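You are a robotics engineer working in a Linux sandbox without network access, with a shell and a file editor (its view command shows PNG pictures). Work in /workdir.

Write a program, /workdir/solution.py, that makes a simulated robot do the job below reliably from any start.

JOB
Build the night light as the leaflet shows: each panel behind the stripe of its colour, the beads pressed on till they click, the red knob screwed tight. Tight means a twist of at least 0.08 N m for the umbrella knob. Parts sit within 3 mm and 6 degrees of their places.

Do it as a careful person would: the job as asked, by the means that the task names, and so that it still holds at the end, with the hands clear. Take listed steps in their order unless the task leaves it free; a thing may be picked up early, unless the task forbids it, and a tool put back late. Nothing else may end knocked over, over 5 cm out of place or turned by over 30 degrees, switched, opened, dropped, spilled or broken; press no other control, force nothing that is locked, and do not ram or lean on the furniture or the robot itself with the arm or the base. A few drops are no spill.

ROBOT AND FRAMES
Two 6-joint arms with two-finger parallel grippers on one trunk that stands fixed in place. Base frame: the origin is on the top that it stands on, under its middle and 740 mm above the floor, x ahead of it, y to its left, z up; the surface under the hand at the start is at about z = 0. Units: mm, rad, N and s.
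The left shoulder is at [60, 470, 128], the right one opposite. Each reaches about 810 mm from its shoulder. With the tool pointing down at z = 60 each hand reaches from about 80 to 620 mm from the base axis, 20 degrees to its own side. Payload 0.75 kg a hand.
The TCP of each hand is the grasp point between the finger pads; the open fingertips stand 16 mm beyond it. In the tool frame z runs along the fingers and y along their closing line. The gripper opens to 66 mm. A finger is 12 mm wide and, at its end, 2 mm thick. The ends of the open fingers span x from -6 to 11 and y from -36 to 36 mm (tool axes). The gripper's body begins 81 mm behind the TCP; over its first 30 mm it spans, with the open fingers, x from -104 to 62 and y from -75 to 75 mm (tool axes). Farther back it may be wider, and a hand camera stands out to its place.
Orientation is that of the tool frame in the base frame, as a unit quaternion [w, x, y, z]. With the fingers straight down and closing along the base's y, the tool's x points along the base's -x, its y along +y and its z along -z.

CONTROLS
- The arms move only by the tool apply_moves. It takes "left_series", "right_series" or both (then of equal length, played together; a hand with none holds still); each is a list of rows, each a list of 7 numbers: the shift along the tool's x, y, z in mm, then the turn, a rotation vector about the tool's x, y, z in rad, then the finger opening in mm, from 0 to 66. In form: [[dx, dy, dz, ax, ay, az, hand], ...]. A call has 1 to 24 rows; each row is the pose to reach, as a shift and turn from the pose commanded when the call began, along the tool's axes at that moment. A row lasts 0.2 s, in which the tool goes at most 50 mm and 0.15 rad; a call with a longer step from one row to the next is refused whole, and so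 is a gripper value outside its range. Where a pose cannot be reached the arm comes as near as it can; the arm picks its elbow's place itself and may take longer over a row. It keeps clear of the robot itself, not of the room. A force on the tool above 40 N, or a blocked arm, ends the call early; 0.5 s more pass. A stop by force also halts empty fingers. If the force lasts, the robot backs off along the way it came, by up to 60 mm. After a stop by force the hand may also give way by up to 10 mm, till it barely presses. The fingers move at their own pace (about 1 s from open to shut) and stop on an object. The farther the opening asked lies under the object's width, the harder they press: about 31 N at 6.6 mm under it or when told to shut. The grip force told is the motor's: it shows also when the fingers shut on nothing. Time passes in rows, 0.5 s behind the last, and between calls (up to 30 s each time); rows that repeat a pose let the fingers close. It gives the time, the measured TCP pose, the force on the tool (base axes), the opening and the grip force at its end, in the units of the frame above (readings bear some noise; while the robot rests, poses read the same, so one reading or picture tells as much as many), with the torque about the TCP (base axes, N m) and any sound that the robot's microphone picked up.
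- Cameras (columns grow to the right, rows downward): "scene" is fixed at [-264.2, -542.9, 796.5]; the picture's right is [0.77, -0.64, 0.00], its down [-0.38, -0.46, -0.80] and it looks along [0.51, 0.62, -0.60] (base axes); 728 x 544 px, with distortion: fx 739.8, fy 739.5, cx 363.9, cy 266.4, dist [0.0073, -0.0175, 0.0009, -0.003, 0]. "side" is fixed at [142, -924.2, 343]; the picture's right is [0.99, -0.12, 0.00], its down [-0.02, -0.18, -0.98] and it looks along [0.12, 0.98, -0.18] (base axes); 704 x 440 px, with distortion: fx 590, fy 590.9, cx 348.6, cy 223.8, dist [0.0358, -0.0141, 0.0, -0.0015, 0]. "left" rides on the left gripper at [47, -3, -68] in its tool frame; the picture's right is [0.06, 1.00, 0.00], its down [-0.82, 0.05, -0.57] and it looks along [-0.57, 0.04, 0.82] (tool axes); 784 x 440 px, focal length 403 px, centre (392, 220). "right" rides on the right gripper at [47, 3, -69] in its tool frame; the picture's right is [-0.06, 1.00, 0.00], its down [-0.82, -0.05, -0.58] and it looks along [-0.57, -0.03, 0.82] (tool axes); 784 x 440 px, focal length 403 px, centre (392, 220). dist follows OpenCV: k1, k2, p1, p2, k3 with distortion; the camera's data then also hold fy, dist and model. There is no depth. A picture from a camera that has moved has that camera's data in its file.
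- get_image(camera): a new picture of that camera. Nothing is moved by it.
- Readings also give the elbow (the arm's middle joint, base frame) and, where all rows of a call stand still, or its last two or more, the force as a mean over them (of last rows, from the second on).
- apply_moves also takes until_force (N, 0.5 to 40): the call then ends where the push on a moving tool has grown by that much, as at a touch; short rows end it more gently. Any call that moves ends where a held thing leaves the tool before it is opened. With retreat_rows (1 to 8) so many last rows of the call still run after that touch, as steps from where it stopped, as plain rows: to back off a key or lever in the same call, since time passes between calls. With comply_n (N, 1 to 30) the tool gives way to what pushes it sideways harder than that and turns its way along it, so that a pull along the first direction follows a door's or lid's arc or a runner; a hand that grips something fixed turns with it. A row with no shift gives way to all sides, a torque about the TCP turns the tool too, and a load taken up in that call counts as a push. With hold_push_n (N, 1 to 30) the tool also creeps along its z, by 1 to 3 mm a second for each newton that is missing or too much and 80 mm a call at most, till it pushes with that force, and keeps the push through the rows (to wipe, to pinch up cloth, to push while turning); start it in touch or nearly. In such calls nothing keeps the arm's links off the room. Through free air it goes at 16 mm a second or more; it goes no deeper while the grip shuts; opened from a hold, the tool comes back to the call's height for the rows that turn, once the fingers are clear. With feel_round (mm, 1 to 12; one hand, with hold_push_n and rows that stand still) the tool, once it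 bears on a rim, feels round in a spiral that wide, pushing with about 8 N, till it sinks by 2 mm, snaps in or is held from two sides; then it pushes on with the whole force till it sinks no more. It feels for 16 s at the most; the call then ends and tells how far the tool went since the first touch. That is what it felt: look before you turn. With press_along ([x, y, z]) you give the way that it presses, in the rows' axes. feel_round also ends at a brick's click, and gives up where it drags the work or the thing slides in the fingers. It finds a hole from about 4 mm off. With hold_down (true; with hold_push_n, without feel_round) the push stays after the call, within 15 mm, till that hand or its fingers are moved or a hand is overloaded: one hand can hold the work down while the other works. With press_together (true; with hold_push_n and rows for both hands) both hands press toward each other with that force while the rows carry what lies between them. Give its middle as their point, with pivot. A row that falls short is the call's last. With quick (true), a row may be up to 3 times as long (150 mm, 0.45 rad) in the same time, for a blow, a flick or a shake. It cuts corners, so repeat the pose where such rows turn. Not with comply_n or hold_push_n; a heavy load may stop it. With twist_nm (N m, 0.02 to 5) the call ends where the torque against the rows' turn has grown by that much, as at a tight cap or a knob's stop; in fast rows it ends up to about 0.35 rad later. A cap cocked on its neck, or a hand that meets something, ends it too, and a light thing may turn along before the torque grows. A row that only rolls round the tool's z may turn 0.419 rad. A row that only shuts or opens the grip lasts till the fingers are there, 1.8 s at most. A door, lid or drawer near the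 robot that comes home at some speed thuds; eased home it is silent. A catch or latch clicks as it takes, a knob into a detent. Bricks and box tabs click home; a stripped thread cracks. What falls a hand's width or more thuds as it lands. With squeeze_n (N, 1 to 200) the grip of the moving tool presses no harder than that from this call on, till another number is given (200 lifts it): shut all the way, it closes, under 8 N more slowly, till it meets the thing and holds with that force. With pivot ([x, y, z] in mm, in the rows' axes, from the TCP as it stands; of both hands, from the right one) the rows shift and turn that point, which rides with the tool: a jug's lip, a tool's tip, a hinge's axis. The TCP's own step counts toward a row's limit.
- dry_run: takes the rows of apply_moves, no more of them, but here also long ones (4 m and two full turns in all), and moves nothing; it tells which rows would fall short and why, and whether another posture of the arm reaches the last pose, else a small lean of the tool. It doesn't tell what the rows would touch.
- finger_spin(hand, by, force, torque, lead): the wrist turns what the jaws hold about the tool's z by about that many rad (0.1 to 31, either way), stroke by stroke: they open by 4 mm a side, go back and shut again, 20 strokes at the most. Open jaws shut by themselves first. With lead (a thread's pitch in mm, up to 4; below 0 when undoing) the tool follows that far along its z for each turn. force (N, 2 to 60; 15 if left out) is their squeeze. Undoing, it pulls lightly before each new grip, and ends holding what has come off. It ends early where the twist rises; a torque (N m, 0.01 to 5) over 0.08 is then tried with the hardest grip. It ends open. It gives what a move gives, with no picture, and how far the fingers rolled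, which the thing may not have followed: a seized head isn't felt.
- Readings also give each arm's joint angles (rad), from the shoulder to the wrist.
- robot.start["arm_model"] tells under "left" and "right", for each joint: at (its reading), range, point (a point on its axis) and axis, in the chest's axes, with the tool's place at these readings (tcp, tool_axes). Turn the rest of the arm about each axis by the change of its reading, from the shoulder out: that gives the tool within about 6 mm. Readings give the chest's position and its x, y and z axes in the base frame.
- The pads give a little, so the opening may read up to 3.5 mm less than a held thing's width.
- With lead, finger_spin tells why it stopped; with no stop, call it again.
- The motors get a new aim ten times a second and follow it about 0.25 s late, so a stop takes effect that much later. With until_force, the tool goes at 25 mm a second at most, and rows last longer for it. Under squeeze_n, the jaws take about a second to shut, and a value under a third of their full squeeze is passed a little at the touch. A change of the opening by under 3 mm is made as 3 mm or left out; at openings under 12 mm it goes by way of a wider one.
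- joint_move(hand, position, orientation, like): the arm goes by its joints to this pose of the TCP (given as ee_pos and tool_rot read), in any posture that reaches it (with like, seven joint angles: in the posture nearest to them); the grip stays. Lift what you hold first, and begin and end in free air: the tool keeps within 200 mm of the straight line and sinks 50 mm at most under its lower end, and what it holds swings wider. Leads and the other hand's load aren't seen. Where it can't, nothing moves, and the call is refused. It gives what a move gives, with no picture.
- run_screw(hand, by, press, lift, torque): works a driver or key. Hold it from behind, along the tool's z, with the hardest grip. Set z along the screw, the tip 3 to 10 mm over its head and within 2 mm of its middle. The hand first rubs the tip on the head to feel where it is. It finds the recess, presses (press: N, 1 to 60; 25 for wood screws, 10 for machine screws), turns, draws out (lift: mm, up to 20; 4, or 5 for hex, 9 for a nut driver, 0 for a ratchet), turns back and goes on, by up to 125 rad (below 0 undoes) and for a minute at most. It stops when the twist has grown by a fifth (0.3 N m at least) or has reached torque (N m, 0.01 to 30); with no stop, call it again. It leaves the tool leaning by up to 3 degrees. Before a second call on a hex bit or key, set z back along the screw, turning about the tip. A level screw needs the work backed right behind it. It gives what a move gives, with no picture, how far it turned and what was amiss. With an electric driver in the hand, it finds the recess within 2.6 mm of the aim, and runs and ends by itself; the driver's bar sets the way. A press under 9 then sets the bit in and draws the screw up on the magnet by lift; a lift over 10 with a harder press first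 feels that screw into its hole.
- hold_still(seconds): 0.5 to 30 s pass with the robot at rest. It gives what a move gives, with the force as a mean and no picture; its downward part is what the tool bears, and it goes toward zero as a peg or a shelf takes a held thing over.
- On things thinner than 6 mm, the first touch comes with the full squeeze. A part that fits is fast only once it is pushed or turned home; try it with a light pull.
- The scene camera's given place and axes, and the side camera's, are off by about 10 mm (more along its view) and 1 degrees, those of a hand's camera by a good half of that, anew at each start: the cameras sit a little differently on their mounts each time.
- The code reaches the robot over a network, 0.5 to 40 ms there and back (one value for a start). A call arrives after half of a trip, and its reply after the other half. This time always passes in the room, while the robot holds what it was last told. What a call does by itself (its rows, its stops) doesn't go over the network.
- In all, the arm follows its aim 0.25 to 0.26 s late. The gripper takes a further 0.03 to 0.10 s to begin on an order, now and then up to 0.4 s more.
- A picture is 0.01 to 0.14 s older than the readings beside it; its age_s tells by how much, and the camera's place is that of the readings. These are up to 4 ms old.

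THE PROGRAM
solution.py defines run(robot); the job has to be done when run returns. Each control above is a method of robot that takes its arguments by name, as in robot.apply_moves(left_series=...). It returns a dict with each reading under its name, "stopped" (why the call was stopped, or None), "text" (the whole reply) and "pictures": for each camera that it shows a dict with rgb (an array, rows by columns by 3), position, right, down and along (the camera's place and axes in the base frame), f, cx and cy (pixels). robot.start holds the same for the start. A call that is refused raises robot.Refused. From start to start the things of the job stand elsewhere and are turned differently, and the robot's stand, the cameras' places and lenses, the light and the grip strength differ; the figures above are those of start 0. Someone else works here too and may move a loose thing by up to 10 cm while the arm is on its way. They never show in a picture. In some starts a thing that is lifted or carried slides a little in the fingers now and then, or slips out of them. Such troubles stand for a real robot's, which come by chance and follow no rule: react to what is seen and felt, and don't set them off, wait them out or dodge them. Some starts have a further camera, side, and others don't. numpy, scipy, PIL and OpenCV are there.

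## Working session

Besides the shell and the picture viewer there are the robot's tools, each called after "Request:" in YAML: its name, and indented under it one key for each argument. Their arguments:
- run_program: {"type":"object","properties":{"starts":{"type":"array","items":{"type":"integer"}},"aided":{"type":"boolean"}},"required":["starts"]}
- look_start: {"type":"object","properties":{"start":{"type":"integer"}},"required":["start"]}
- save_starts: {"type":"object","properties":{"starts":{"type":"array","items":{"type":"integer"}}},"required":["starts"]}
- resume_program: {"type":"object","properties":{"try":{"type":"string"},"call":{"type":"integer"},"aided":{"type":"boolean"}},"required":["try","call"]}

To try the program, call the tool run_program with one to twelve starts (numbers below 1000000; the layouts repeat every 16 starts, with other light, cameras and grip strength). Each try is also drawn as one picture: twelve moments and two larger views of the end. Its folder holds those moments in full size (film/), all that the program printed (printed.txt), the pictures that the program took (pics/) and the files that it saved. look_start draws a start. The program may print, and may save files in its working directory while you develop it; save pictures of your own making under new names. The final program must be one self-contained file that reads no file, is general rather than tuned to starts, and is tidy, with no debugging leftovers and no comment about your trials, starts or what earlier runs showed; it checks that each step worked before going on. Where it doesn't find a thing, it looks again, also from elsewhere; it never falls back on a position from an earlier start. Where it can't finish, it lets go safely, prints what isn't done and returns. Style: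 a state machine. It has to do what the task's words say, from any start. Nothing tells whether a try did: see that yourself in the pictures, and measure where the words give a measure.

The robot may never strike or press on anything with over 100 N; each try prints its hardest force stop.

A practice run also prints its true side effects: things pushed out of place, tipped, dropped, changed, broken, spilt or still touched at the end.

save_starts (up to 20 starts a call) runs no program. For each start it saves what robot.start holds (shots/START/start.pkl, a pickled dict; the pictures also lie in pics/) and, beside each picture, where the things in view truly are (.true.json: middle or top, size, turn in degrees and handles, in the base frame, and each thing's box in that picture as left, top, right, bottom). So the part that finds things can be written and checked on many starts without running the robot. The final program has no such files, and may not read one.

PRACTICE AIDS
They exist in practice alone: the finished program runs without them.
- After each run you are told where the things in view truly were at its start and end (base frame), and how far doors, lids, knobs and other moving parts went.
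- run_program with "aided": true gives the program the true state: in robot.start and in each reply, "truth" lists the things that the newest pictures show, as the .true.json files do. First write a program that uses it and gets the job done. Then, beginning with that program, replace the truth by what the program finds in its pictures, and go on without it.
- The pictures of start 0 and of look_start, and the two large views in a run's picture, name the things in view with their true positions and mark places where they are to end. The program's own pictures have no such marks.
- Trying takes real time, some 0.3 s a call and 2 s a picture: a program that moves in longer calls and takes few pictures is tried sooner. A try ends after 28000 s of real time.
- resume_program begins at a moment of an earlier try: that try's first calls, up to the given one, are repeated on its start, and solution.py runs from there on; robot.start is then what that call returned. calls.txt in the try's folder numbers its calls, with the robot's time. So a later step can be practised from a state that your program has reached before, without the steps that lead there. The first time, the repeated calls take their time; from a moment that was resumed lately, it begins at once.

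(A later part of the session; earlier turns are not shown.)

```bash
cd /workdir && cat src/47_motion.py src/50_planning.py src/55_setup.py
```

```text
class Friction:
    """How far each soft joint trails its command, learned from the moves made so far."""

    def __init__(self):
        usual = [[0, 0, 3, 0], [-2.6, -2, 1.7, 1.75], [-9.2, 0, 7.6, 0.3],
                 [0, -1.2, 3.6, 0.15], [1, -0.7, 4, 0.1], [1, 0, 3.6, 0]]
        self.values = np.array(usual) / 1000
        self.doubt = np.tile(np.diag([1.5, 0.4, 1, 0.2]) ** 2 / 1e6, (6, 1, 1))

    @staticmethod
    def terms(torque, ways):
        return np.c_[np.ones(6), torque, ways, ways * np.abs(torque)]

    def lag(self, torque, ways):
        return (self.terms(torque, ways) * self.values).sum(1)

    def learn(self, torque, ways, lag, moved):
        for joint, terms in enumerate(self.terms(torque, ways)):
            surprise = lag[joint] - terms @ self.values[joint]
            if moved[joint] and abs(surprise) < 0.02:
                pull = self.doubt[joint] @ terms
                gain = pull / (terms @ pull + 0.002 ** 2)
                self.values[joint] += gain * surprise
                self.doubt[joint] += np.diag([0.15, 0, 0.1, 0]) ** 2 / 1e6 - np.outer(gain, pull)


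class Trouble(Exception):
    """A step did not go as it should."""


class Arm:
    """One arm, moved and read in true coordinates."""

    WALL_GAP = 113.0
    GIVE = np.array([2.4, 2.4, 2.4, 12, 12, 12]) / 1000     # of each joint, rad per N m

    def __init__(self, robot, side):
        start = robot.start
        self.robot, self.side = robot, side
        chest = pose(start['chest position'], np.array(start['chest axes']).T)
        self.chain = Chain(start['arm_model'][side], chest)
        self.shoulder = self.chain.points[1]
        self.friction = Friction()
        self.reply = start
        self.mounts = [inv(self.told_pose()) @ camera_pose(start['pictures'][side])]
        self.calibration = Calibration(self.chain, self.mounts[0])
        self.opening = OPEN
        self.command = None
        self.sounds = []
        self.take(start)

    # What the arm tells.

    def reading(self, name):
        return np.array(self.reply[f'{self.side}_{name}'], float)

    def told_pose(self):
        return pose(self.reading('ee_pos'), Rotation.from_quat(np.roll(self.reading('tool_rot'), -1)).as_matrix())

    def take(self, reply):
        self.reply = reply
        rough = self.reading('joint angles')[JOINTS]
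        exact = self.chain.solve(self.told_pose(), rough)
        self.angles = rough if exact is None else exact
        self.gap = float(self.reading('finger_gap'))
        self.force = self.reading('contact_force')
        self.listen(reply)
        if 'commanded pose is now the measured' in reply['text']:
            self.command = self.told_pose()

    def listen(self, reply):
        self.sounds += re.findall('snap|pop|crack|thud', str(reply.get('heard')))

    @property
    def hand(self):
        return self.calibration.hand(self.angles)

    def angles_at(self, view):
        angles = self.chain.solve(view.told @ inv(self.calibration.told_mount), self.angles)
        return self.angles if angles is None else angles

    def look(self):
        reply = self.robot.get_image(camera=self.side)
        self.listen(reply)
        view = View(reply['pictures'][self.side])
        self.mounts.append(inv(self.told_pose()) @ view.told)
        self.angles = self.angles_at(view)
        return self.place_view(view, self.angles)

    def place_view(self, view, angles):
        view.hand = self.calibration.hand(angles)
        view.camera = self.calibration.camera(angles)
        view.blockers = fingers_at(view.hand, self.gap)
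        return view

    # Where the arm can go.

    def polar(self, hand):
        """A hand's pose as seen from the shoulder: radius, bearing, height, tilt and spin."""
        dx, dy = hand[:2, 3] - self.shoulder[:2]
        bearing = np.arctan2(dy, dx)
        turn = rot(-Z * bearing) @ hand[:3, :3] @ hand_pose(0)[:3, :3]
        tilt = unit(np.cross(Z, turn[:, 2])) * lean_of(turn)
        return np.r_[np.hypot(dx, dy), bearing, hand[2, 3], tilt[:2], yaw_of(rot(-tilt) @ turn)]

    def from_polar(self, values):
        radius, bearing, z, roll, pitch, spin = values
        return upright((*self.shoulder[:2], 0), bearing) @ hand_pose((radius, 0, z), spin, (roll, pitch, 0))

    def posture(self, hand):
        """The joint angles for a pose, or None if it is out of reach or the arm would hit the wall."""
        _, bearing, *_, spin = self.polar(hand)
        angles = self.calibration.angles(hand, np.array([-bearing, 0.2, 1.8, 0, 1.1, spin]))
        if angles is None:
            return None
        low, high = self.chain.limits
        swing = angles[0] * np.sign(self.shoulder[1])
        heel = (300 * np.sin(-angles[1]) + 20) * np.sin(swing) + 35 * np.cos(swing)
        free = (low + 0.04 < angles).all() and (angles < high - 0.04).all() and angles[2] > 0.5
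        return angles if free and heel < self.WALL_GAP else None

    def backed(self, hand, by):
        """The pose drawn back along the fingers, leant a little if the arm cannot get there otherwise."""
        place = self.polar(hand @ pose(-Z * by))
        options = [self.from_polar(place + [0, 0, 0, 0, lean * DEG, 0]) for lean in (0, 4, -4, 8, -8)]
        return next((option for option in options if self.posture(option) is not None), options[0])

    @staticmethod
    def stretch(first, last):
        """How long the way between two polar poses is, with turns counted at the hand's edge."""
        change = last - first
        return norm(change * [1, max(first[0], last[0]), 1, 90, 90, 60])

    def way_to(self, start, goal, stride):
        """Poses from start to goal, a row apart, slower toward the end."""
        first, last = self.polar(start), self.polar(goal)
        change = last - first
        length = norm(change[:3] * [1, max(first[0], last[0]), 1])
        turn = norm(np.r_[change[3:5], max(abs(change[5]), abs(change[5] + change[1]))])
        count = int(np.ceil(max(length / stride, turn / 0.13, 1)))
        stops = np.arange(1, count + 1) / count
        if length / count > 12 or turn / count > 0.05:
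            stops = np.r_[stops[:-1], 1 - 0.3 / count, 1]
        return [self.from_polar(first + stop * (last - first)) for stop in stops]

    # Moving.

    def jump(self, goal):
        """Go by the joints; afterwards the commanded pose is known exactly."""
        angles = self.posture(goal)
        if angles is None:
            raise Trouble('a pose is out of reach')
        ways = np.sign(angles - self.angles)
        command = self.chain.forward(angles + self.friction.lag(self.chain.weight(angles), ways))
        quaternion = np.roll(Rotation.from_matrix(command[:3, :3]).as_quat(), 1)
        reply = self.robot.joint_move(hand=self.side, position=command[:3, 3].tolist(),
                                      orientation=quaternion.tolist(), like=np.insert(angles, 2, 0).tolist())
        self.command = command
        self.take(reply)

    def play(self, commands, **options):
        """Send commanded poses as rows; returns why the call was stopped, if it was."""
        for first in range(0, len(commands), 24):
            lot = commands[first:first + 24]
            rows = [[*untwist(inv(self.command) @ command).tolist(), float(self.opening)] for command in lot]
            reply = self.robot.apply_moves(**{f'{self.side}_series': rows}, **options)
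            self.command = lot[-1]
            self.take(reply)
            if reply['stopped']:
                return reply['stopped']
        return None

    def move(self, *goals, stride=36.0, opening=None, push=0.0, **options):
        """Go through the goals with the joints' sag and friction made up for, bearing down with push N."""
        self.opening = self.opening if opening is None else opening
        commands, angles, start = [], self.angles, self.hand
        for goal in goals:
            path = self.way_to(start, goal, stride)
            for hand in path:
                ahead = self.calibration.angles(hand, angles)
                if ahead is None:
                    raise Trouble('a move leads out of reach')
                strain = self.GIVE * self.chain.torques(ahead, -Z * push)
                ways = np.clip((ahead + strain - angles) * len(path) / 0.0008, -1, 1)
                lag = self.friction.lag(self.chain.weight(ahead), ways) + strain
                commands += self.rows_to(commands[-1] if commands else self.command, self.chain.forward(ahead + lag))
                angles = ahead
            start = goal
        before = self.angles
        stopped = self.play(commands, **options)
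        if not (stopped or options or push):
            moved = (self.angles - before) * ways > 0.004
            self.friction.learn(self.chain.weight(angles), ways, angles + lag - self.angles, moved)
        return stopped

    @staticmethod
    def rows_to(start, end):
        step = untwist(inv(start) @ end)
        count = int(max(norm(step[:3]) / 49, norm(step[3:]) / 0.147)) + 1
        return [start @ twist(step * (k + 1) / count) for k in range(count)]

    def grip(self, opening, **options):
        self.opening = opening
        self.play([self.command], **options)

    def spin(self, turns, torque):
        """Turn what stands between the fingers along its thread; tells whether the twist rose to torque."""
        self.take(self.robot.finger_spin(hand=self.side, by=2 * np.pi * turns, force=15, torque=torque,
                                         lead=float(np.copysign(PITCH, turns))))
        self.command, self.opening = self.told_pose(), min(self.gap, OPEN)
        return 'torque asked' in str(self.reply['stopped'])


# ---------------------------------------------------------------- planning

class Space:
    """The free room for the hand, and what it carries, among some bodies."""

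    CELL, ORIGIN, SIZE = 2.0, np.array([-300, -500]), (600, 620)
    MARGINS = (1, 3, 6, 10, 16)
    FLOORS = (1, 1, 1, 20, 48)      # the wide margins also keep clear of loose parts that are not known

    def __init__(self, arm, bodies, opening, load=None):
        self.arm = arm
        heights = np.full(self.SIZE, -99, np.float32)
        solids = [carry(frame, solid) for shape, frame in bodies for solid in shape.solids]
        for solid in sorted(solids, key=lambda corners: corners[:, 2].max()):
            cv2.fillConvexPoly(heights, cv2.convexHull(self.cells(solid)[:, ::-1].copy()), solid[:, 2].max())
        discs = [cv2.getStructuringElement(cv2.MORPH_ELLIPSE, (margin | 1,) * 2) for margin in self.MARGINS]
        self.levels = np.array([np.maximum(cv2.dilate(heights, disc) + margin, floor)
                                for disc, margin, floor in zip(discs, self.MARGINS, self.FLOORS)])
        moving = fingers_at(np.eye(4), opening) + ([load] if load else [])
        self.points = np.vstack([PALM] + [carry(frame, shape.skin) for shape, frame in moving])

    def cells(self, points):
        cells = ((points[:, :2] - self.ORIGIN) / self.CELL).round()
        return np.clip(cells, 0, np.array(self.SIZE) - 1).astype(np.int32)

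    def clearance(self, hand):
        """The widest of the margins that the hand keeps there; 0 if it touches or cannot get there."""
        points = carry(hand, self.points)
        x, y = self.cells(points).T
        kept = (points[:, 2] > self.levels[:, x, y]).all(1).sum()
        return self.MARGINS[kept - 1] if kept and self.arm.posture(hand) is not None else 0

    def passable(self, stops, margin):
        """Whether the way through these polar poses keeps the margin, less of it near its ends."""
        for first, last in zip(stops, stops[1:]):
            count = int(self.arm.stretch(first, last) / 12) + 1
            for place in np.linspace(last, first, count, endpoint=False):
                leeway = min(self.arm.stretch(place, stops[0]), self.arm.stretch(place, stops[-1]))
                if self.clearance(self.arm.from_polar(place)) < min(margin, max(leeway / 4 - 2, 1)):
                    return False
        return True

    def route(self, start, goal):
        """The poses to go through, up and over whatever stands between; None if there is no way."""
        first, last = self.arm.polar(start), self.arm.polar(goal)

        @functools.cache
        def stop(share, aside, height):
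            place = first + share * (last - first) + [aside, 0, 0, 0, 0, 0]
            for place[2] in np.arange(max(height, place[2]), place[2] - 1, -15):
                if self.arm.posture(self.arm.from_polar(place)) is not None:
                    break
            return place

        ways = [[first, last]]
        for early, late, aside, height in itertools.product((0, 0.15, 0.4), (1, 0.85, 0.6), (0, 60, -60), range(90, 300, 25)):
            ways.append([first, stop(early, aside * (early > 0), height), stop(late, aside * (late < 1), height), last])
        ways.sort(key=lambda stops: sum(map(self.arm.stretch, stops, stops[1:])))
        for margin, stops in itertools.product((16, 10, 6), ways):
            if self.passable(stops, margin):
                return [self.arm.from_polar(place) for before, place in zip(stops, stops[1:])
                        if place is last or self.arm.stretch(before, place) > 1]
        return None


def share_in_sight(hand, points, bodies):
    """How many of the points no body would hide from the hand's camera."""
    eye, hidden = carry(hand, CAMERA_PLACE), np.zeros(len(points), bool)
    for shape, frame in bodies:
        hidden |= shape.hides(carry(inv(frame), eye), carry(inv(frame), points))
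    return 1 - hidden.mean()


def around(hand, target, distance):
    """Poses that look at the target from all sides, first those across the hand's present view."""
    return [aimed(target, yaw_of(hand) + turn * DEG, (0, -15 * DEG), distance) for turn in (90, -90, 0, 45, -45, 135, -135, 180)]


def aimed(target, yaw, tilt, distance):
    """The pose of the hand from which its camera has the target well in the picture."""
    hand = hand_pose(0, yaw, rot(Z * yaw) @ np.r_[tilt, 0])
    return shifted(hand, target - carry(hand, CAMERA_PLACE + distance * rot(Y * -21 * DEG) @ Z))


# ------------------------------------------------------------------- setup

# Poses from which the table is looked over: radius, bearing, height, outward lean, spin (mm, degrees).
LOOKOUTS = [(270, -31, 250, 0, -49), (380, -20, 220, -20, -150), (380, -65, 280, -20, -150), (460, -65, 280, 0, -45),
            (460, -65, 240, -10, 30), (460, -50, 260, 0, 120), (300, -80, 280, 0, 150), (300, -70, 230, 0, -165),
            (320, -30, 220, 0, 30), (330, -55, 240, 0, -100)]
# Views of the base that move every joint: yaw, two tilts (degrees) and distance.
TOUR = [(-150, -25, 20, 230), (-150, 25, 0, 270), (-120, 25, -20, 330), (-30, -25, -20, 330), (30, -25, 20, 270),
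        (60, -25, -20, 330), (30, 25, -20, 270), (-30, 25, -20, 330), (-30, 25, 20, 230)]


def lookouts(arm):
    return [arm.from_polar((radius, bearing * DEG, z, 0, lean * DEG, spin * DEG))
            for radius, bearing, z, lean, spin in LOOKOUTS]


def park(arm):
    """Take an idle arm over to its own side."""
    side = np.sign(arm.shoulder[1])
    if arm.hand[1, 3] * side < 300:
        arm.jump(hand_pose((380, 440 * side, 240)))


def calibrate(arm):
    """Find the base, and learn from views of it where the hand truly is.

    Returns the base's pose and the pictures taken.
    """
    views, sightings = [], []

    def sight(view, guess, reach):
        found = sight_plate(view, guess, reach)
        views.append(view)
        if found.share > 0.7 and found.count > 200:
            sightings.append((view, found._replace(pose=inv(view.camera) @ found.pose)))
        return upright((*found.pose[:2, 3], PLATE_TOP), yaw_of(found.pose))

    def solve(plate):
        return arm.calibration.solve([(arm.angles_at(view), found) for view, found in sightings], plate)

    for lookout in lookouts(arm):
        arm.jump(lookout)
        view = mask_dark_fingers(arm.look())
        plate = sight(view, spot_plate(view), 9)
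        if sightings:
            break
    else:
        raise Trouble('the base is nowhere to be seen')
    for yaw, roll, pitch, distance in TOUR:
        plate, _ = solve(plate)
        hand = aimed(plate[:3, 3], yaw * DEG, np.array([roll, pitch]) * DEG, distance)
        if arm.posture(hand) is not None:
            arm.move(hand)
            sight(mask_dark_fingers(arm.look()), plate, 24)
    first = arm.mounts[0]
    mount = first @ twist(np.mean([untwist(inv(first) @ mount) for mount in arm.mounts], 0))
    arm.calibration = Calibration(arm.chain, mount)
    plate, misfits = solve(plate)
    while misfits.max() > 4 and len(sightings) > 5:
        del sightings[misfits.argmax()]
        plate, misfits = solve(plate)
    if len(sightings) < 5 or misfits.max() > 4:
        raise Trouble('the views of the base do not agree')

    for view in views:
        view.camera, view.usable[:] = arm.calibration.mount, True
    fingers = fit(views[1::2], finger_outline(arm.gap), np.eye(4), [0, 0, 0, 0, 0, 0.05], reaches=(12, 8, 4, 2, 1.5))
    fingers = fit(views[1::2], finger_outline(arm.gap), fingers.pose, [1, 1, 1, 0, 0, 0.05], reaches=(3, 2, 1.5))
    arm.calibration.fingers = fingers.pose
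    return plate, [arm.place_view(view, arm.angles_at(view)) for view in views]
```

```bash
cd /workdir && cat src/60_bench.py
```

```text
# ------------------------------------------------------------------- bench

@dataclasses.dataclass(eq=False)
class Part:
    kind: Kind
    pose: np.ndarray = None     # None while its place is not known, or it is in the hand
    level: float = 0.0          # the height at which it rests
    slot: int = None            # which of its kind's places in the night light it has got
    last: np.ndarray = None     # where it was when it was lost from sight
    fast: bool = False          # whether it was heard to click

    def lose(self, place):
        self.pose, self.slot, self.last = None, None, place[:3, 3]

    @property
    def body(self):
        return Body(self.kind.shape, self.pose)


# The leaflet's order: each part with the corner or side that it goes to.
LEAFLET = [(LIGHT, 0), *((POST, k) for k in range(4)), *zip(PANELS, range(4)), (ROOF, 0),
           *((BEAD, k) for k in range(4)), (KNOB, 0)]


class Bench:
    """What is known of the things on the table."""

    def __init__(self, plate, shoulder):
        self.plate = plate
        self.parts = [Part(kind) for kind, _ in LEAFLET]
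        self.fixtures = [Body(TRUNK, np.eye(4)), Body(ARM_FOOT, upright((*shoulder[:2], 0))), Body(JIG, plate)]
        places = grid(np.arange(0, 760, 4), np.arange(-300, 800, 4))
        self.places = places[norm(places - shoulder[:2]) < 770]

    def bodies(self, *but):
        return self.fixtures + [part.body for part in self.parts if part.pose is not None and part not in but]

    def waiting(self, kind):
        return [part for part in self.parts if part.kind is kind and part.slot is None]

    def fitted(self, kind, slot=0):
        return next(part for part in self.parts if part.kind is kind and part.slot == slot % 4)

    def discover(self, views, kind, near=None):
        """Give places to the waiting parts of a kind that have none."""
        lost = [part for part in self.waiting(kind) if part.pose is None]
        places = self.places if near is None else self.places[norm(self.places - near[:2]) < 170]
        places = places[np.abs(carry(inv(self.plate), np.c_[places, places[:, 0]])[:, :2]).max(1) > 70]
        for guess, _ in itertools.islice(candidates(views, kind, places), 2 * len(lost) + 4) if lost else ():
            taken = [part.pose[:2, 3] for part in self.parts if part.pose is not None]
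            if taken and norm(np.array(taken) - guess[:2, 3]).min() < 13:
                continue
            found = locate(views, kind, guess, 10, self.bodies())
            if found.share > 0.55 and found.count > 25:
                part = lost.pop()
                part.pose, part.level = found.pose, kind.rest
                if kind.rack:
                    self.fixtures.append(Body(kind.rack, found.pose))
                if not lost:
                    return

    def hints(self, kind):
        """Places near which to look first for a part that has none."""
        racks = [frame[:3, 3] for shape, frame in self.fixtures if shape is kind.rack]
        return [part.last for part in self.waiting(kind) if part.last is not None] + ([np.mean(racks, 0)] if racks else [])

    def follow(self, view):
        """Look around for the loose parts that this picture shows to be gone from their places."""
        for part in self.parts:
            if part.slot is None and part.pose is not None and not part.kind.rack:
                points, colour, _ = part.kind.signs[0]
                points = carry(part.pose, points)
                points = points[view.sees(points, self.bodies(part))]
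                if len(points) > 3 and view.sample(view.colours[colour], view.project(points[None])).mean() < 60:
                    part.lose(part.pose)
                    self.discover([view], part.kind, part.last)

    def anchors(self, kind, slot):
        """The fitted parts that hold this one; none if the base does."""
        if kind in PANELS:
            return [self.fitted(POST, slot - 1), self.fitted(POST, slot)]
        if kind is ROOF:
            return [self.fitted(POST, k) for k in range(4)]
        return [self.fitted(ROOF)] if kind in (BEAD, KNOB) else []

    def seat(self, kind, slot):
        """The pose in which a part is to end."""
        side, anchors = self.plate @ upright((0, 0, 0), slot * QUARTER), self.anchors(kind, slot)
        if kind is LIGHT:
            return shifted(side, -Z * POCKET_DEPTH)
        if kind is POST:
            return side @ pose((CORNER, CORNER, 0))
        if kind is KNOB:
            return upright(carry(anchors[0].pose, Z * BOSS_TOP))
        if kind is BEAD:
            turn = QUARTER * round((yaw_of(side) - yaw_of(anchors[0].pose)) / QUARTER)
            return upright(carry(anchors[0].pose, rot(Z * turn) @ (CORNER, CORNER, ROOF_THICKNESS)))
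        tops = np.array([carry(post.pose, Z * POST_TOP) for post in anchors])
        if kind is ROOF:
            yaw = np.angle(np.sum((tops[:, 0] + 1j * tops[:, 1]) * np.exp(-1j * (np.arange(4) + 0.5) * QUARTER)))
            return upright(tops.mean(0), yaw)
        along = tops[1] - tops[0]
        return upright(tops.mean(0) - Z * POST_TOP, np.arctan2(along[1], along[0]))

    def review(self, view, kind, slot, load=()):
        """Bring all that is built up to date from what holds a part; tells whether enough of that showed."""
        anchors = self.anchors(kind, slot)
        if kind in (BEAD, KNOB):
            frame, level, shape = anchors[0].pose, PLATE_TOP + ROOF.level, ROOF.shape
        else:
            frame, level = self.plate, PLATE_TOP
            shape = joined([Body(PLATE, np.eye(4))] + [Body(POST.shape, inv(frame) @ post.pose) for post in anchors])
        others = [*self.bodies(*anchors), *load]
        start = upright((*frame[:2, 3], level), yaw_of(frame))
        start = search([view], shape, start, twist_grid(x=(2.4, 0.6), y=(2.4, 0.6)), 1.5, others)
        found = fit([view], shape, start, [1.5, 1.5, 0.8, 0.004, 0.004, 0.006], others, (5, 3, 2, 1.5))
        if found.share < 0.55 or found.count < 30:
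            return False
        change = twist(untwist(found.pose @ inv(frame)))
        self.plate = change @ self.plate
        for part in self.parts:
            if part.slot is not None:
                part.pose = change @ part.pose
        return True

    def refit(self, views, part):
        """Bring the pose of a standing part up to date; returns the share of its edges that showed."""
        start = part.pose if lean_of(part.pose) > 2 * DEG else upright((*part.pose[:2, 3], part.level), yaw_of(part.pose))
        spread = [1.2, 1.2, 0.7, 0.004, 0.004, 0.02 * bool(part.kind.period)]
        found = fit(views, part.kind.shape, start, spread, self.bodies(part), (8, 4, 2.5, 1.5))
        if found.share > 0.45 and found.count > 25:
            part.pose = found.pose
        return found.share
```

```bash
cd /workdir && cat -n src/70_job.py
```

```text
     1	
     2	
     3	# --------------------------------------------------------------------- job
     4	
     5	TIGHT = 0.2     # N m: well over the twist asked for, and far from stripping the thread
     6	
     7	
     8	def leaning(yaw, tilt):
     9	    """The pads' frame with the camera looking toward yaw and the fingers leant by tilt, away from it."""
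    10	    return hand_pose(0, yaw, rot(Z * yaw) @ Y * -tilt)
    11	
    12	
    13	def back_off(kind):
    14	    """How far the hand draws back till its fingertips are well above a part."""
    15	    return max(kind.top - kind.pinch[2] + 14, 55 - kind.pinch[2])
    16	
    17	
    18	class Job:
    19	    """The state machine: each state does one step and returns the next state."""
    20	
    21	    def __init__(self, robot):
    22	        self.robot = robot
    23	        self.arm = Arm(robot, 'left')
    24	        self.bench = None
    25	        self.todo = list(LEAFLET)
    26	        self.part = None            # the part being worked on
    27	        self.grasp = None           # where the hand is to take it
    28	        self.origin = None          # where it stood
    29	        self.held = None            # its pose in the hand, while it is held
    30	        self.in_hand = []           # the pictures that show it held like that
    31	        self.turn = np.eye(4)       # which way round it goes into its seat
    32	        self.tries = self.troubles = 0
    33	
    34	    def step(self, state):
    35	        try:
    36	            return state()
    37	        except (Trouble, self.robot.Refused) as trouble:
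    38	            print(f'{self.kind.name if self.todo else "end"}, {state.__name__}: {trouble}')
    39	            self.troubles += 1
    40	            if state == self.give_up:
    41	                return None
    42	            return self.recover if self.troubles < 8 else self.give_up
    43	
    44	    @property
    45	    def kind(self):
    46	        return self.todo[0][0]
    47	
    48	    @property
    49	    def load(self):
    50	        return [] if self.held is None else [Body(self.kind.shape, self.arm.hand @ self.held)]
    51	
    52	    @property
    53	    def wide(self):
    54	        return min(self.kind.width + 19, OPEN)
    55	
    56	    @property
    57	    def gripping(self):
    58	        return self.held is not None and self.arm.gap > self.kind.width - 3.6
    59	
    60	    @property
    61	    def seat(self):
    62	        """Where the part is aimed: at its seat, and after two misses at one side of it after another."""
    63	        aside = rot(Z * self.tries * 120 * DEG) @ X * self.kind.leeway * (self.tries > 1)
    64	        return shifted(self.bench.seat(*self.todo[0]), aside)
    65	
    66	    # Getting about.
    67	
    68	    def space(self, opening=0):
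    69	        load = None if self.held is None else Body(self.kind.shape, self.held)
    70	        return Space(self.arm, self.bench.bodies(), max(self.arm.gap, opening), load)
    71	
    72	    def move(self, *goals, **options):
    73	        stopped = self.arm.move(*goals, **options)
    74	        if stopped:
    75	            raise Trouble(f'the move was stopped ({stopped})')
    76	
    77	    def travel(self, goal, opening=None):
    78	        way = self.space(opening or 0).route(self.arm.hand, goal)
    79	        if way is None:
    80	            raise Trouble('there is no free way')
    81	        self.move(*way, opening=opening)
    82	        with contextlib.suppress(self.robot.Refused):
    83	            self.arm.jump(goal)
    84	
    85	    def get_clear(self, least):
    86	        """Draw the hand away till there is room round it: straight up with a part, else along the fingers."""
    87	        hand, space = self.arm.hand, self.space()
    88	        ways = [self.arm.backed(hand, by) if self.held is None else shifted(hand, Z * by) for by in least + np.arange(0, 120, 8)]
    89	        self.move(next((way for way in ways if space.clearance(way) >= 6), ways[0]), stride=12)
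    90	
    91	    def look_from(self, lookouts, most):
    92	        """Pictures from so many of the lookouts, skipping those that cannot be reached."""
    93	        space = self.space(OPEN)
    94	        for lookout in itertools.islice((hand for hand in lookouts if space.clearance(hand) >= 10), most):
    95	            self.travel(lookout, OPEN)
    96	            yield self.arm.look()
    97	
    98	    def best_hand(self, options, part, back, marks, opening):
    99	        """Of (pose of the hand, cost, tag) the one that is free, handy and lets the camera see the marks."""
   100	        arm, bodies = self.arm, self.bench.bodies(part)
   101	        space, spin = Space(arm, bodies, opening), arm.polar(arm.hand)[5]
   102	        best = None
   103	        for hand, cost, tag in sorted(options, key=lambda option: option[1]):
   104	            if best and cost >= best[0]:
   105	                break
   106	            if not space.clearance(hand):
   107	                continue
   108	            way = [hand, arm.backed(hand, back / 2), arm.backed(hand, back)]
   109	            clearance = min(10, *map(space.clearance, way))
   110	            if clearance:
   111	                own, elbow = arm.polar(hand)[5], min(arm.posture(stop)[2] for stop in way)
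   112	                cost += 10 / clearance - 1 + 0.15 * abs(own - spin) + 0.1 * own ** 2 + 5 * max(0.95 - elbow, 0)
   113	                cost += 5 * (1 - share_in_sight(way[1], marks, bodies))
   114	                if not best or cost < best[0]:
   115	                    best = cost, hand, tag
   116	        return best
   117	
   118	    def plan_grasp(self, part):
   119	        kind = part.kind
   120	        options = []
   121	        for yaw, tilt in itertools.product(kind.flats if len(kind.flats) else np.arange(24) * 15 * DEG, span(kind.tilt, 10 * DEG)):
   122	            pinch = rot(Z * yaw) @ kind.pinch
   123	            cost = 4 * abs(tilt) + (kind is ROOF) * np.cos(2 * yaw) ** 2
   124	            options.append((part.pose @ pose(pinch) @ leaning(yaw, tilt) @ inv(PADS), cost, part))
   125	        marks = carry(part.pose, kind.shape.skin[::9] * [1, 1, 0.8] + 4 * Z)
   126	        return self.best_hand(options, part, back_off(kind), marks, self.wide)
   127	
   128	    # The part in the hand.
   129	
   130	    def hand_at(self, height):
   131	        """Where the hand has the part that high over its seat."""
   132	        return shifted(self.seat, Z * height) @ self.turn @ inv(self.held)
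   133	
   134	    def off_seat(self):
   135	        """How far the part in the hand is from its seat."""
   136	        return carry(self.arm.hand, self.held[:3, 3]) - self.seat[:3, 3]
   137	
   138	    def check_load(self, view):
   139	        """See how the part lies in the fingers now."""
   140	        if not self.gripping:
   141	            raise Trouble('the part is not in the fingers')
   142	        shape, bodies = self.kind.shape, [Body(shape, inv(view.hand) @ frame) for shape, frame in self.bench.bodies()]
   143	        view = view.seen_from(view.hand)
   144	        still = fit([view], shape, self.held, [0.1] * 3 + [0.002] * 3, bodies, (1.5,), PADS)
   145	        play = [2, 0.5, 2, 0.015, 0.04, 0.02]
   146	        moved = fit([view], shape, self.held, play, bodies, (12, 8, 4, 2.5, 1.5), PADS)
   147	        if max(still.share, moved.share) < 0.65:
   148	            start = search([view], shape, self.held, twist_grid(x=(9, 1), z=(14, 1), ry=(0.36, 0.03)), 2, bodies, PADS)
   149	            moved = max(moved, fit([view], shape, start, play, bodies, (8, 4, 2.5, 1.5), PADS), key=lambda found: found.share)
   150	        if moved.share > still.share + 0.06:
   151	            self.held, self.in_hand = moved.pose, [view]
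   152	        else:
   153	            self.in_hand = self.in_hand[-3:] + [view]
   154	            self.held = fit(self.in_hand, shape, self.held, np.array(play) / 4, bodies, (2.5, 1.5), PADS).pose
   155	
   156	    def sight_seat(self):
   157	        view = self.arm.look()
   158	        self.check_load(view)
   159	        return self.bench.review(view, *self.todo[0], self.load)
   160	
   161	    def peek(self, hover):
   162	        """The roof hides its seat: hold it back so that the camera sees past its edge."""
   163	        hand = self.hand_at(hover)
   164	        for back in (90, 130):
   165	            aside = shifted(hand, unit(hand[:3, 0] * [1, 1, 0]) * back)
   166	            if self.space().clearance(aside) >= 10:
   167	                self.travel(aside)
   168	                if self.sight_seat():
   169	                    return
   170	
   171	    def lower_to(self, height, stride):
   172	        """Lower the part till it is that high over its seat; tells whether it got there."""
   173	        for push in (0, 7):
   174	            self.move(self.hand_at(height), stride=stride, push=push)
   175	            self.sight_seat()
   176	            short = self.off_seat()[2] - max(height, self.kind.perch)
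   177	            if short < 1:
   178	                break
   179	        return short < 2.5
   180	
   181	    def tamp(self, bead):
   182	        """Bear down on a bead with the shut fingertips, harder and harder, till it clicks."""
   183	        arm = self.arm
   184	
   185	        def over(yaw):
   186	            return hand_pose(carry(bead.pose, Z * BEAD.top), yaw) @ inv(TIPS)
   187	
   188	        best = self.best_hand([(over(yaw), 0, yaw) for yaw in np.arange(24) * 15 * DEG], bead, 25,
   189	                              carry(bead.pose, ring(8, 9, 8)), 0)
   190	        if not best:
   191	            raise Trouble('the bead cannot be reached')
   192	        self.travel(shifted(best[1], Z * 25), 0)
   193	        self.bench.refit([arm.look()], bead)
   194	        hand = over(best[2])
   195	        for _ in range(3):
   196	            self.move(shifted(hand, Z * 8), shifted(hand, Z * 2.5), stride=5)
   197	            if norm(arm.hand[:2, 3] - hand[:2, 3]) < 1.2:
   198	                break
   199	        arm.sounds.clear()
   200	        for push in (4, 14, 19, 24, 29):
   201	            stopped = arm.move(hand, push=push)
   202	            bead.fast = 'snap' in arm.sounds
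   203	            if stopped or bead.fast or arm.hand[2, 3] < hand[2, 3] - 4:
   204	                break
   205	        self.move(shifted(hand, Z * 28), stride=8)
   206	
   207	    # The states.
   208	
   209	    def start(self):
   210	        park(Arm(self.robot, 'right'))
   211	        plate, views = calibrate(self.arm)
   212	        self.bench = Bench(plate, self.arm.shoulder)
   213	        for lookout in lookouts(self.arm)[1:7][::-1]:
   214	            self.move(lookout)
   215	            views.append(self.arm.look())
   216	        for kind in (POST, *PANELS, LIGHT, ROOF, KNOB, BEAD):
   217	            self.bench.discover(views, kind)
   218	        return self.choose
   219	
   220	    def choose(self):
   221	        """Pick the handiest part of the kind that comes next; first one that sits badly in the seat."""
   222	        parts = [part for part in self.bench.waiting(self.kind) if part.pose is not None]
   223	        if not parts:
   224	            return self.seek
   225	        parts = [part for part in parts if part.level != self.kind.rest] or parts
   226	        plans = [plan for plan in map(self.plan_grasp, parts) if plan]
   227	        if not plans:
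   228	            for part in parts:
   229	                part.lose(part.pose)
   230	            raise Trouble('the part cannot be reached')
   231	        _, self.grasp, self.part = min(plans, key=lambda plan: plan[0])
   232	        return self.approach
   233	
   234	    def seek(self):
   235	        """Look for the part where it was last, then all over the table."""
   236	        arm, views = self.arm, []
   237	        near = [self.look_from(around(arm.hand, hint * [1, 1, 0], 280), 2) for hint in self.bench.hints(self.kind)]
   238	        far = sorted(lookouts(arm), key=lambda hand: arm.stretch(arm.polar(hand), arm.polar(arm.hand)))
   239	        for view in itertools.chain(*near, self.look_from(far, len(far))):
   240	            views.append(view)
   241	            self.bench.discover(views, self.kind)
   242	            if any(part.pose is not None for part in self.bench.waiting(self.kind)):
   243	                return self.choose
   244	        self.troubles += 3
   245	        raise Trouble('the part is nowhere to be seen')
   246	
   247	    def approach(self):
   248	        """Go over the part and see whether it is still there."""
   249	        part, before = self.part, self.part.pose
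   250	        self.travel(self.arm.backed(self.grasp, back_off(self.kind)), self.wide)
   251	        view = self.arm.look()
   252	        found = locate([view], self.kind, before, 4, self.bench.bodies(part), known=True)
   253	        if found.share < 0.5:
   254	            part.lose(before)
   255	            self.bench.discover([view], self.kind, part.last)
   256	            return self.choose
   257	        part.pose = found.pose
   258	        self.bench.follow(view)
   259	        self.grasp = found.pose @ inv(before) @ self.grasp
   260	        if part.pose is None or not Space(self.arm, self.bench.bodies(part), self.wide).clearance(self.grasp):
   261	            return self.choose
   262	        return self.take
   263	
   264	    def take(self):
   265	        part, arm = self.part, self.arm
   266	        relative = inv(part.pose) @ self.grasp
   267	        self.move(arm.backed(self.grasp, 8), stride=20)
   268	        if self.bench.refit([arm.look()], part) < 0.4:
   269	            part.lose(part.pose)
   270	            raise Trouble('the part is not between the fingers')
   271	        for _ in range(2):
   272	            goal = arm.backed(part.pose @ relative, 1)
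   273	            self.move(goal, stride=4)
   274	            if norm(arm.hand[:3, 3] - goal[:3, 3]) < 1.5:
   275	                break
   276	        self.bench.refit([arm.look()], part)
   277	        arm.grip(0)
   278	        view = arm.look()
   279	        held = inv(view.hand) @ part.pose
   280	        self.held, self.in_hand = shifted(held, -Y * held[1, 3]), []
   281	        self.origin = part.pose
   282	        part.lose(part.pose)
   283	        arm.sounds.clear()
   284	        self.check_load(view)
   285	        self.get_clear(22)
   286	        self.check_load(arm.look())
   287	        return self.bring
   288	
   289	    def bring(self):
   290	        """Choose which way round the part goes in, and carry it over its seat."""
   291	        kind, options, self.tries = self.kind, [], 0
   292	        hover = kind.entry + 14 + (PIN_TOP - POST_TOP) * (kind in PANELS)
   293	        for yaw in np.arange(0, 2 * np.pi - 0.01, kind.period if kind.period and kind is not KNOB else 15 * DEG):
   294	            self.turn = upright((0, 0, 0), yaw)
   295	            if self.arm.posture(self.hand_at(hover)) is not None:
   296	                options.append((self.hand_at(kind.perch), 0, self.turn))
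   297	        marks = carry(self.seat, ring(kind.radius, 3, 12))
   298	        best = self.best_hand(options, None, back_off(kind), marks, self.wide)
   299	        if not best:
   300	            raise Trouble('the seat cannot be reached')
   301	        self.turn = best[2]
   302	        if kind is ROOF:
   303	            self.peek(hover)
   304	        self.travel(self.hand_at(hover))
   305	        self.sight_seat()
   306	        return self.line_up
   307	
   308	    def line_up(self):
   309	        """Bring the part just over its seat."""
   310	        entry = self.kind.entry
   311	        for _ in range(4):
   312	            self.move(self.hand_at(entry + 8), stride=6)
   313	            self.move(self.hand_at(entry + 2.5), stride=3)
   314	            self.sight_seat()
   315	            if norm(self.off_seat()[:2]) < self.kind.leeway:
   316	                break
   317	        return self.insert
   318	
   319	    def insert(self):
   320	        kind = self.kind
   321	        for height in sorted({max(height, kind.perch - 1) for height in (kind.entry - 5, kind.entry - 20, -1)}, reverse=True):
   322	            went = self.lower_to(height, 4 if height > kind.entry - 21 else 10)
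   323	            if kind is BEAD and 'snap' in self.arm.sounds:
   324	                self.part.fast = True
   325	                break
   326	            if not went:
   327	                self.tries += 1
   328	                if self.tries > 4:
   329	                    raise Trouble('the part does not go in')
   330	                self.move(shifted(self.arm.hand, Z * (kind.entry + 8 - self.off_seat()[2])), stride=8)
   331	                return self.line_up
   332	        return self.release
   333	
   334	    def release(self):
   335	        arm, part = self.arm, self.part
   336	        self.move(arm.hand)
   337	        part.pose, self.held, self.tries = arm.hand @ self.held, None, 0
   338	        part.slot, part.level = self.todo[0][1], PLATE_TOP + self.kind.level + self.kind.perch
   339	        arm.grip(self.wide)
   340	        self.move(arm.backed(arm.hand, back_off(self.kind)), stride=14)
   341	        return self.inspect
   342	
   343	    def inspect(self):
   344	        """See that the part stayed in its seat when it was let go; in doubt, look from other sides too."""
   345	        part, kind = self.part, self.kind
   346	        sides = self.look_from(around(self.arm.hand, carry(part.pose, Z * 0.8 * kind.top), 200), 3)
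   347	        for view in itertools.chain([self.arm.look()], sides):
   348	            self.bench.review(view, *self.todo[0])
   349	            seat = upright(self.seat[:3, 3] + Z * kind.perch, yaw_of(part.pose))
   350	            found = locate_over(view, kind, seat, self.bench.bodies(part))
   351	            off = found.pose[:3, 3] - seat[:3, 3]
   352	            sits = found.share > 0.5 and norm(off[:2]) < 2.5 and abs(off[2]) < 3 and lean_of(found.pose) < 4 * DEG
   353	            if sits or part.fast:
   354	                part.pose = found.pose if sits else seat
   355	                return {BEAD: self.press, KNOB: self.screw}.get(kind, self.advance)
   356	        if found.share < 0.5:
   357	            part.lose(seat)
   358	            raise Trouble('the part is not in its seat')
   359	        part.pose, part.level, part.slot = found.pose, found.pose[2, 3], None
   360	        raise Trouble('the part does not sit right')
   361	
   362	    def press(self):
   363	        while not self.part.fast and self.tries < 3:
   364	            self.tries += 1
   365	            self.tamp(self.part)
   366	        self.part.level = PLATE_TOP + BEAD.level
   367	        return self.advance
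   368	
   369	    def screw(self):
   370	        """Take the knob from straight above and give it a few turns."""
   371	        arm, knob = self.arm, self.part
   372	
   373	        def round_it():
   374	            hands = [hand_pose(carry(knob.pose, Z * 22), yaw_of(knob.pose) + flat) for flat in KNOB.flats]
   375	            return min(hands, key=lambda hand: abs(arm.polar(hand)[5]))
   376	
   377	        def sight(sunk=0.0):
   378	            guess = upright(knob.pose[:3, 3] - Z * sunk, yaw_of(knob.pose))
   379	            found = locate([arm.look()], KNOB, guess, 3.6, self.bench.bodies(knob))
   380	            if found.share < 0.5:
   381	                knob.lose(knob.pose)
   382	                raise Trouble('the knob is not on the stud')
   383	            knob.pose, knob.level = found.pose, found.pose[2, 3]
   384	            return knob.level - self.seat[2, 3]
   385	
   386	        self.tries += 1
   387	        if self.tries > 8:
   388	            self.troubles += 3
   389	            raise Trouble('the knob does not get tight')
   390	        if norm(arm.hand[:3, 3] - round_it()[:3, 3]) > 15:
   391	            self.travel(shifted(round_it(), Z * 35), self.wide)
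   392	            sight()
   393	        self.move(shifted(round_it(), Z * 8), stride=10)
   394	        arm.jump(shifted(round_it(), Z * 6))
   395	        self.move(round_it(), stride=3)
   396	        tight = arm.spin(3, TIGHT)
   397	        if sight(PITCH * abs(arm.reply['fingers rolled']) / (2 * np.pi)) > 3:
   398	            if tight:
   399	                arm.spin(-1, 2 * TIGHT)
   400	                sight()
   401	            return self.screw
   402	        if not tight:
   403	            return self.screw
   404	        arm.jump(shifted(arm.hand, Z * 6))
   405	        self.get_clear(35)
   406	        return self.advance
   407	
   408	    def advance(self):
   409	        self.todo.pop(0)
   410	        self.part, self.troubles = None, 0
   411	        return self.choose if self.todo else self.finish
   412	
   413	    def finish(self):
   414	        """Press once more on any bead that did not click, and take the hand away."""
   415	        beads = [self.bench.fitted(BEAD, slot) for slot in range(4)]
   416	        for bead in beads:
   417	            if not bead.fast:
   418	                self.tamp(bead)
   419	        self.travel(lookouts(self.arm)[8], OPEN)
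   420	        print('The night light is built.' if all(bead.fast for bead in beads) else 'Not done: a bead did not click.')
   421	        return None
   422	
   423	    def recover(self):
   424	        """Get the hand clear, then go on from what it still holds."""
   425	        arm = self.arm
   426	        if self.bench is None:
   427	            return self.start
   428	        if self.held is not None:
   429	            arm.grip(0)
   430	            if not self.gripping:
   431	                self.part.lose(arm.hand)
   432	                self.held = None
   433	        self.get_clear(10)
   434	        if self.held is not None:
   435	            self.check_load(arm.look())
   436	            return self.bring
   437	        if not self.todo:
   438	            return self.finish
   439	        return self.choose if self.part is None or self.part.slot is None else self.inspect
   440	
   441	    def give_up(self):
   442	        """Put what the hand holds back where it came from, or else down where it is, and take the hand away."""
   443	        print('Not done:', ', '.join(kind.name for kind, _ in self.todo) or 'a bead may not have clicked')
   444	        if self.held is not None:
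   445	            try:
   446	                self.travel(shifted(self.origin @ inv(self.held), Z * 25))
   447	                self.move(self.origin @ inv(self.held), stride=5)
   448	            except (Trouble, self.robot.Refused):
   449	                space, hand = self.space(), self.arm.hand
   450	                while space.clearance(shifted(hand, -Z * 3)):
   451	                    hand = shifted(hand, -Z * 3)
   452	                self.arm.move(hand, stride=10)
   453	            self.arm.grip(self.wide)
   454	            self.held = None
   455	        if self.bench is not None:
   456	            self.get_clear(40)
   457	        return None
   458	
   459	
   460	def run(robot):
   461	    job = Job(robot)
   462	    state = job.start
   463	    while state:
   464	        state = job.step(state)
```

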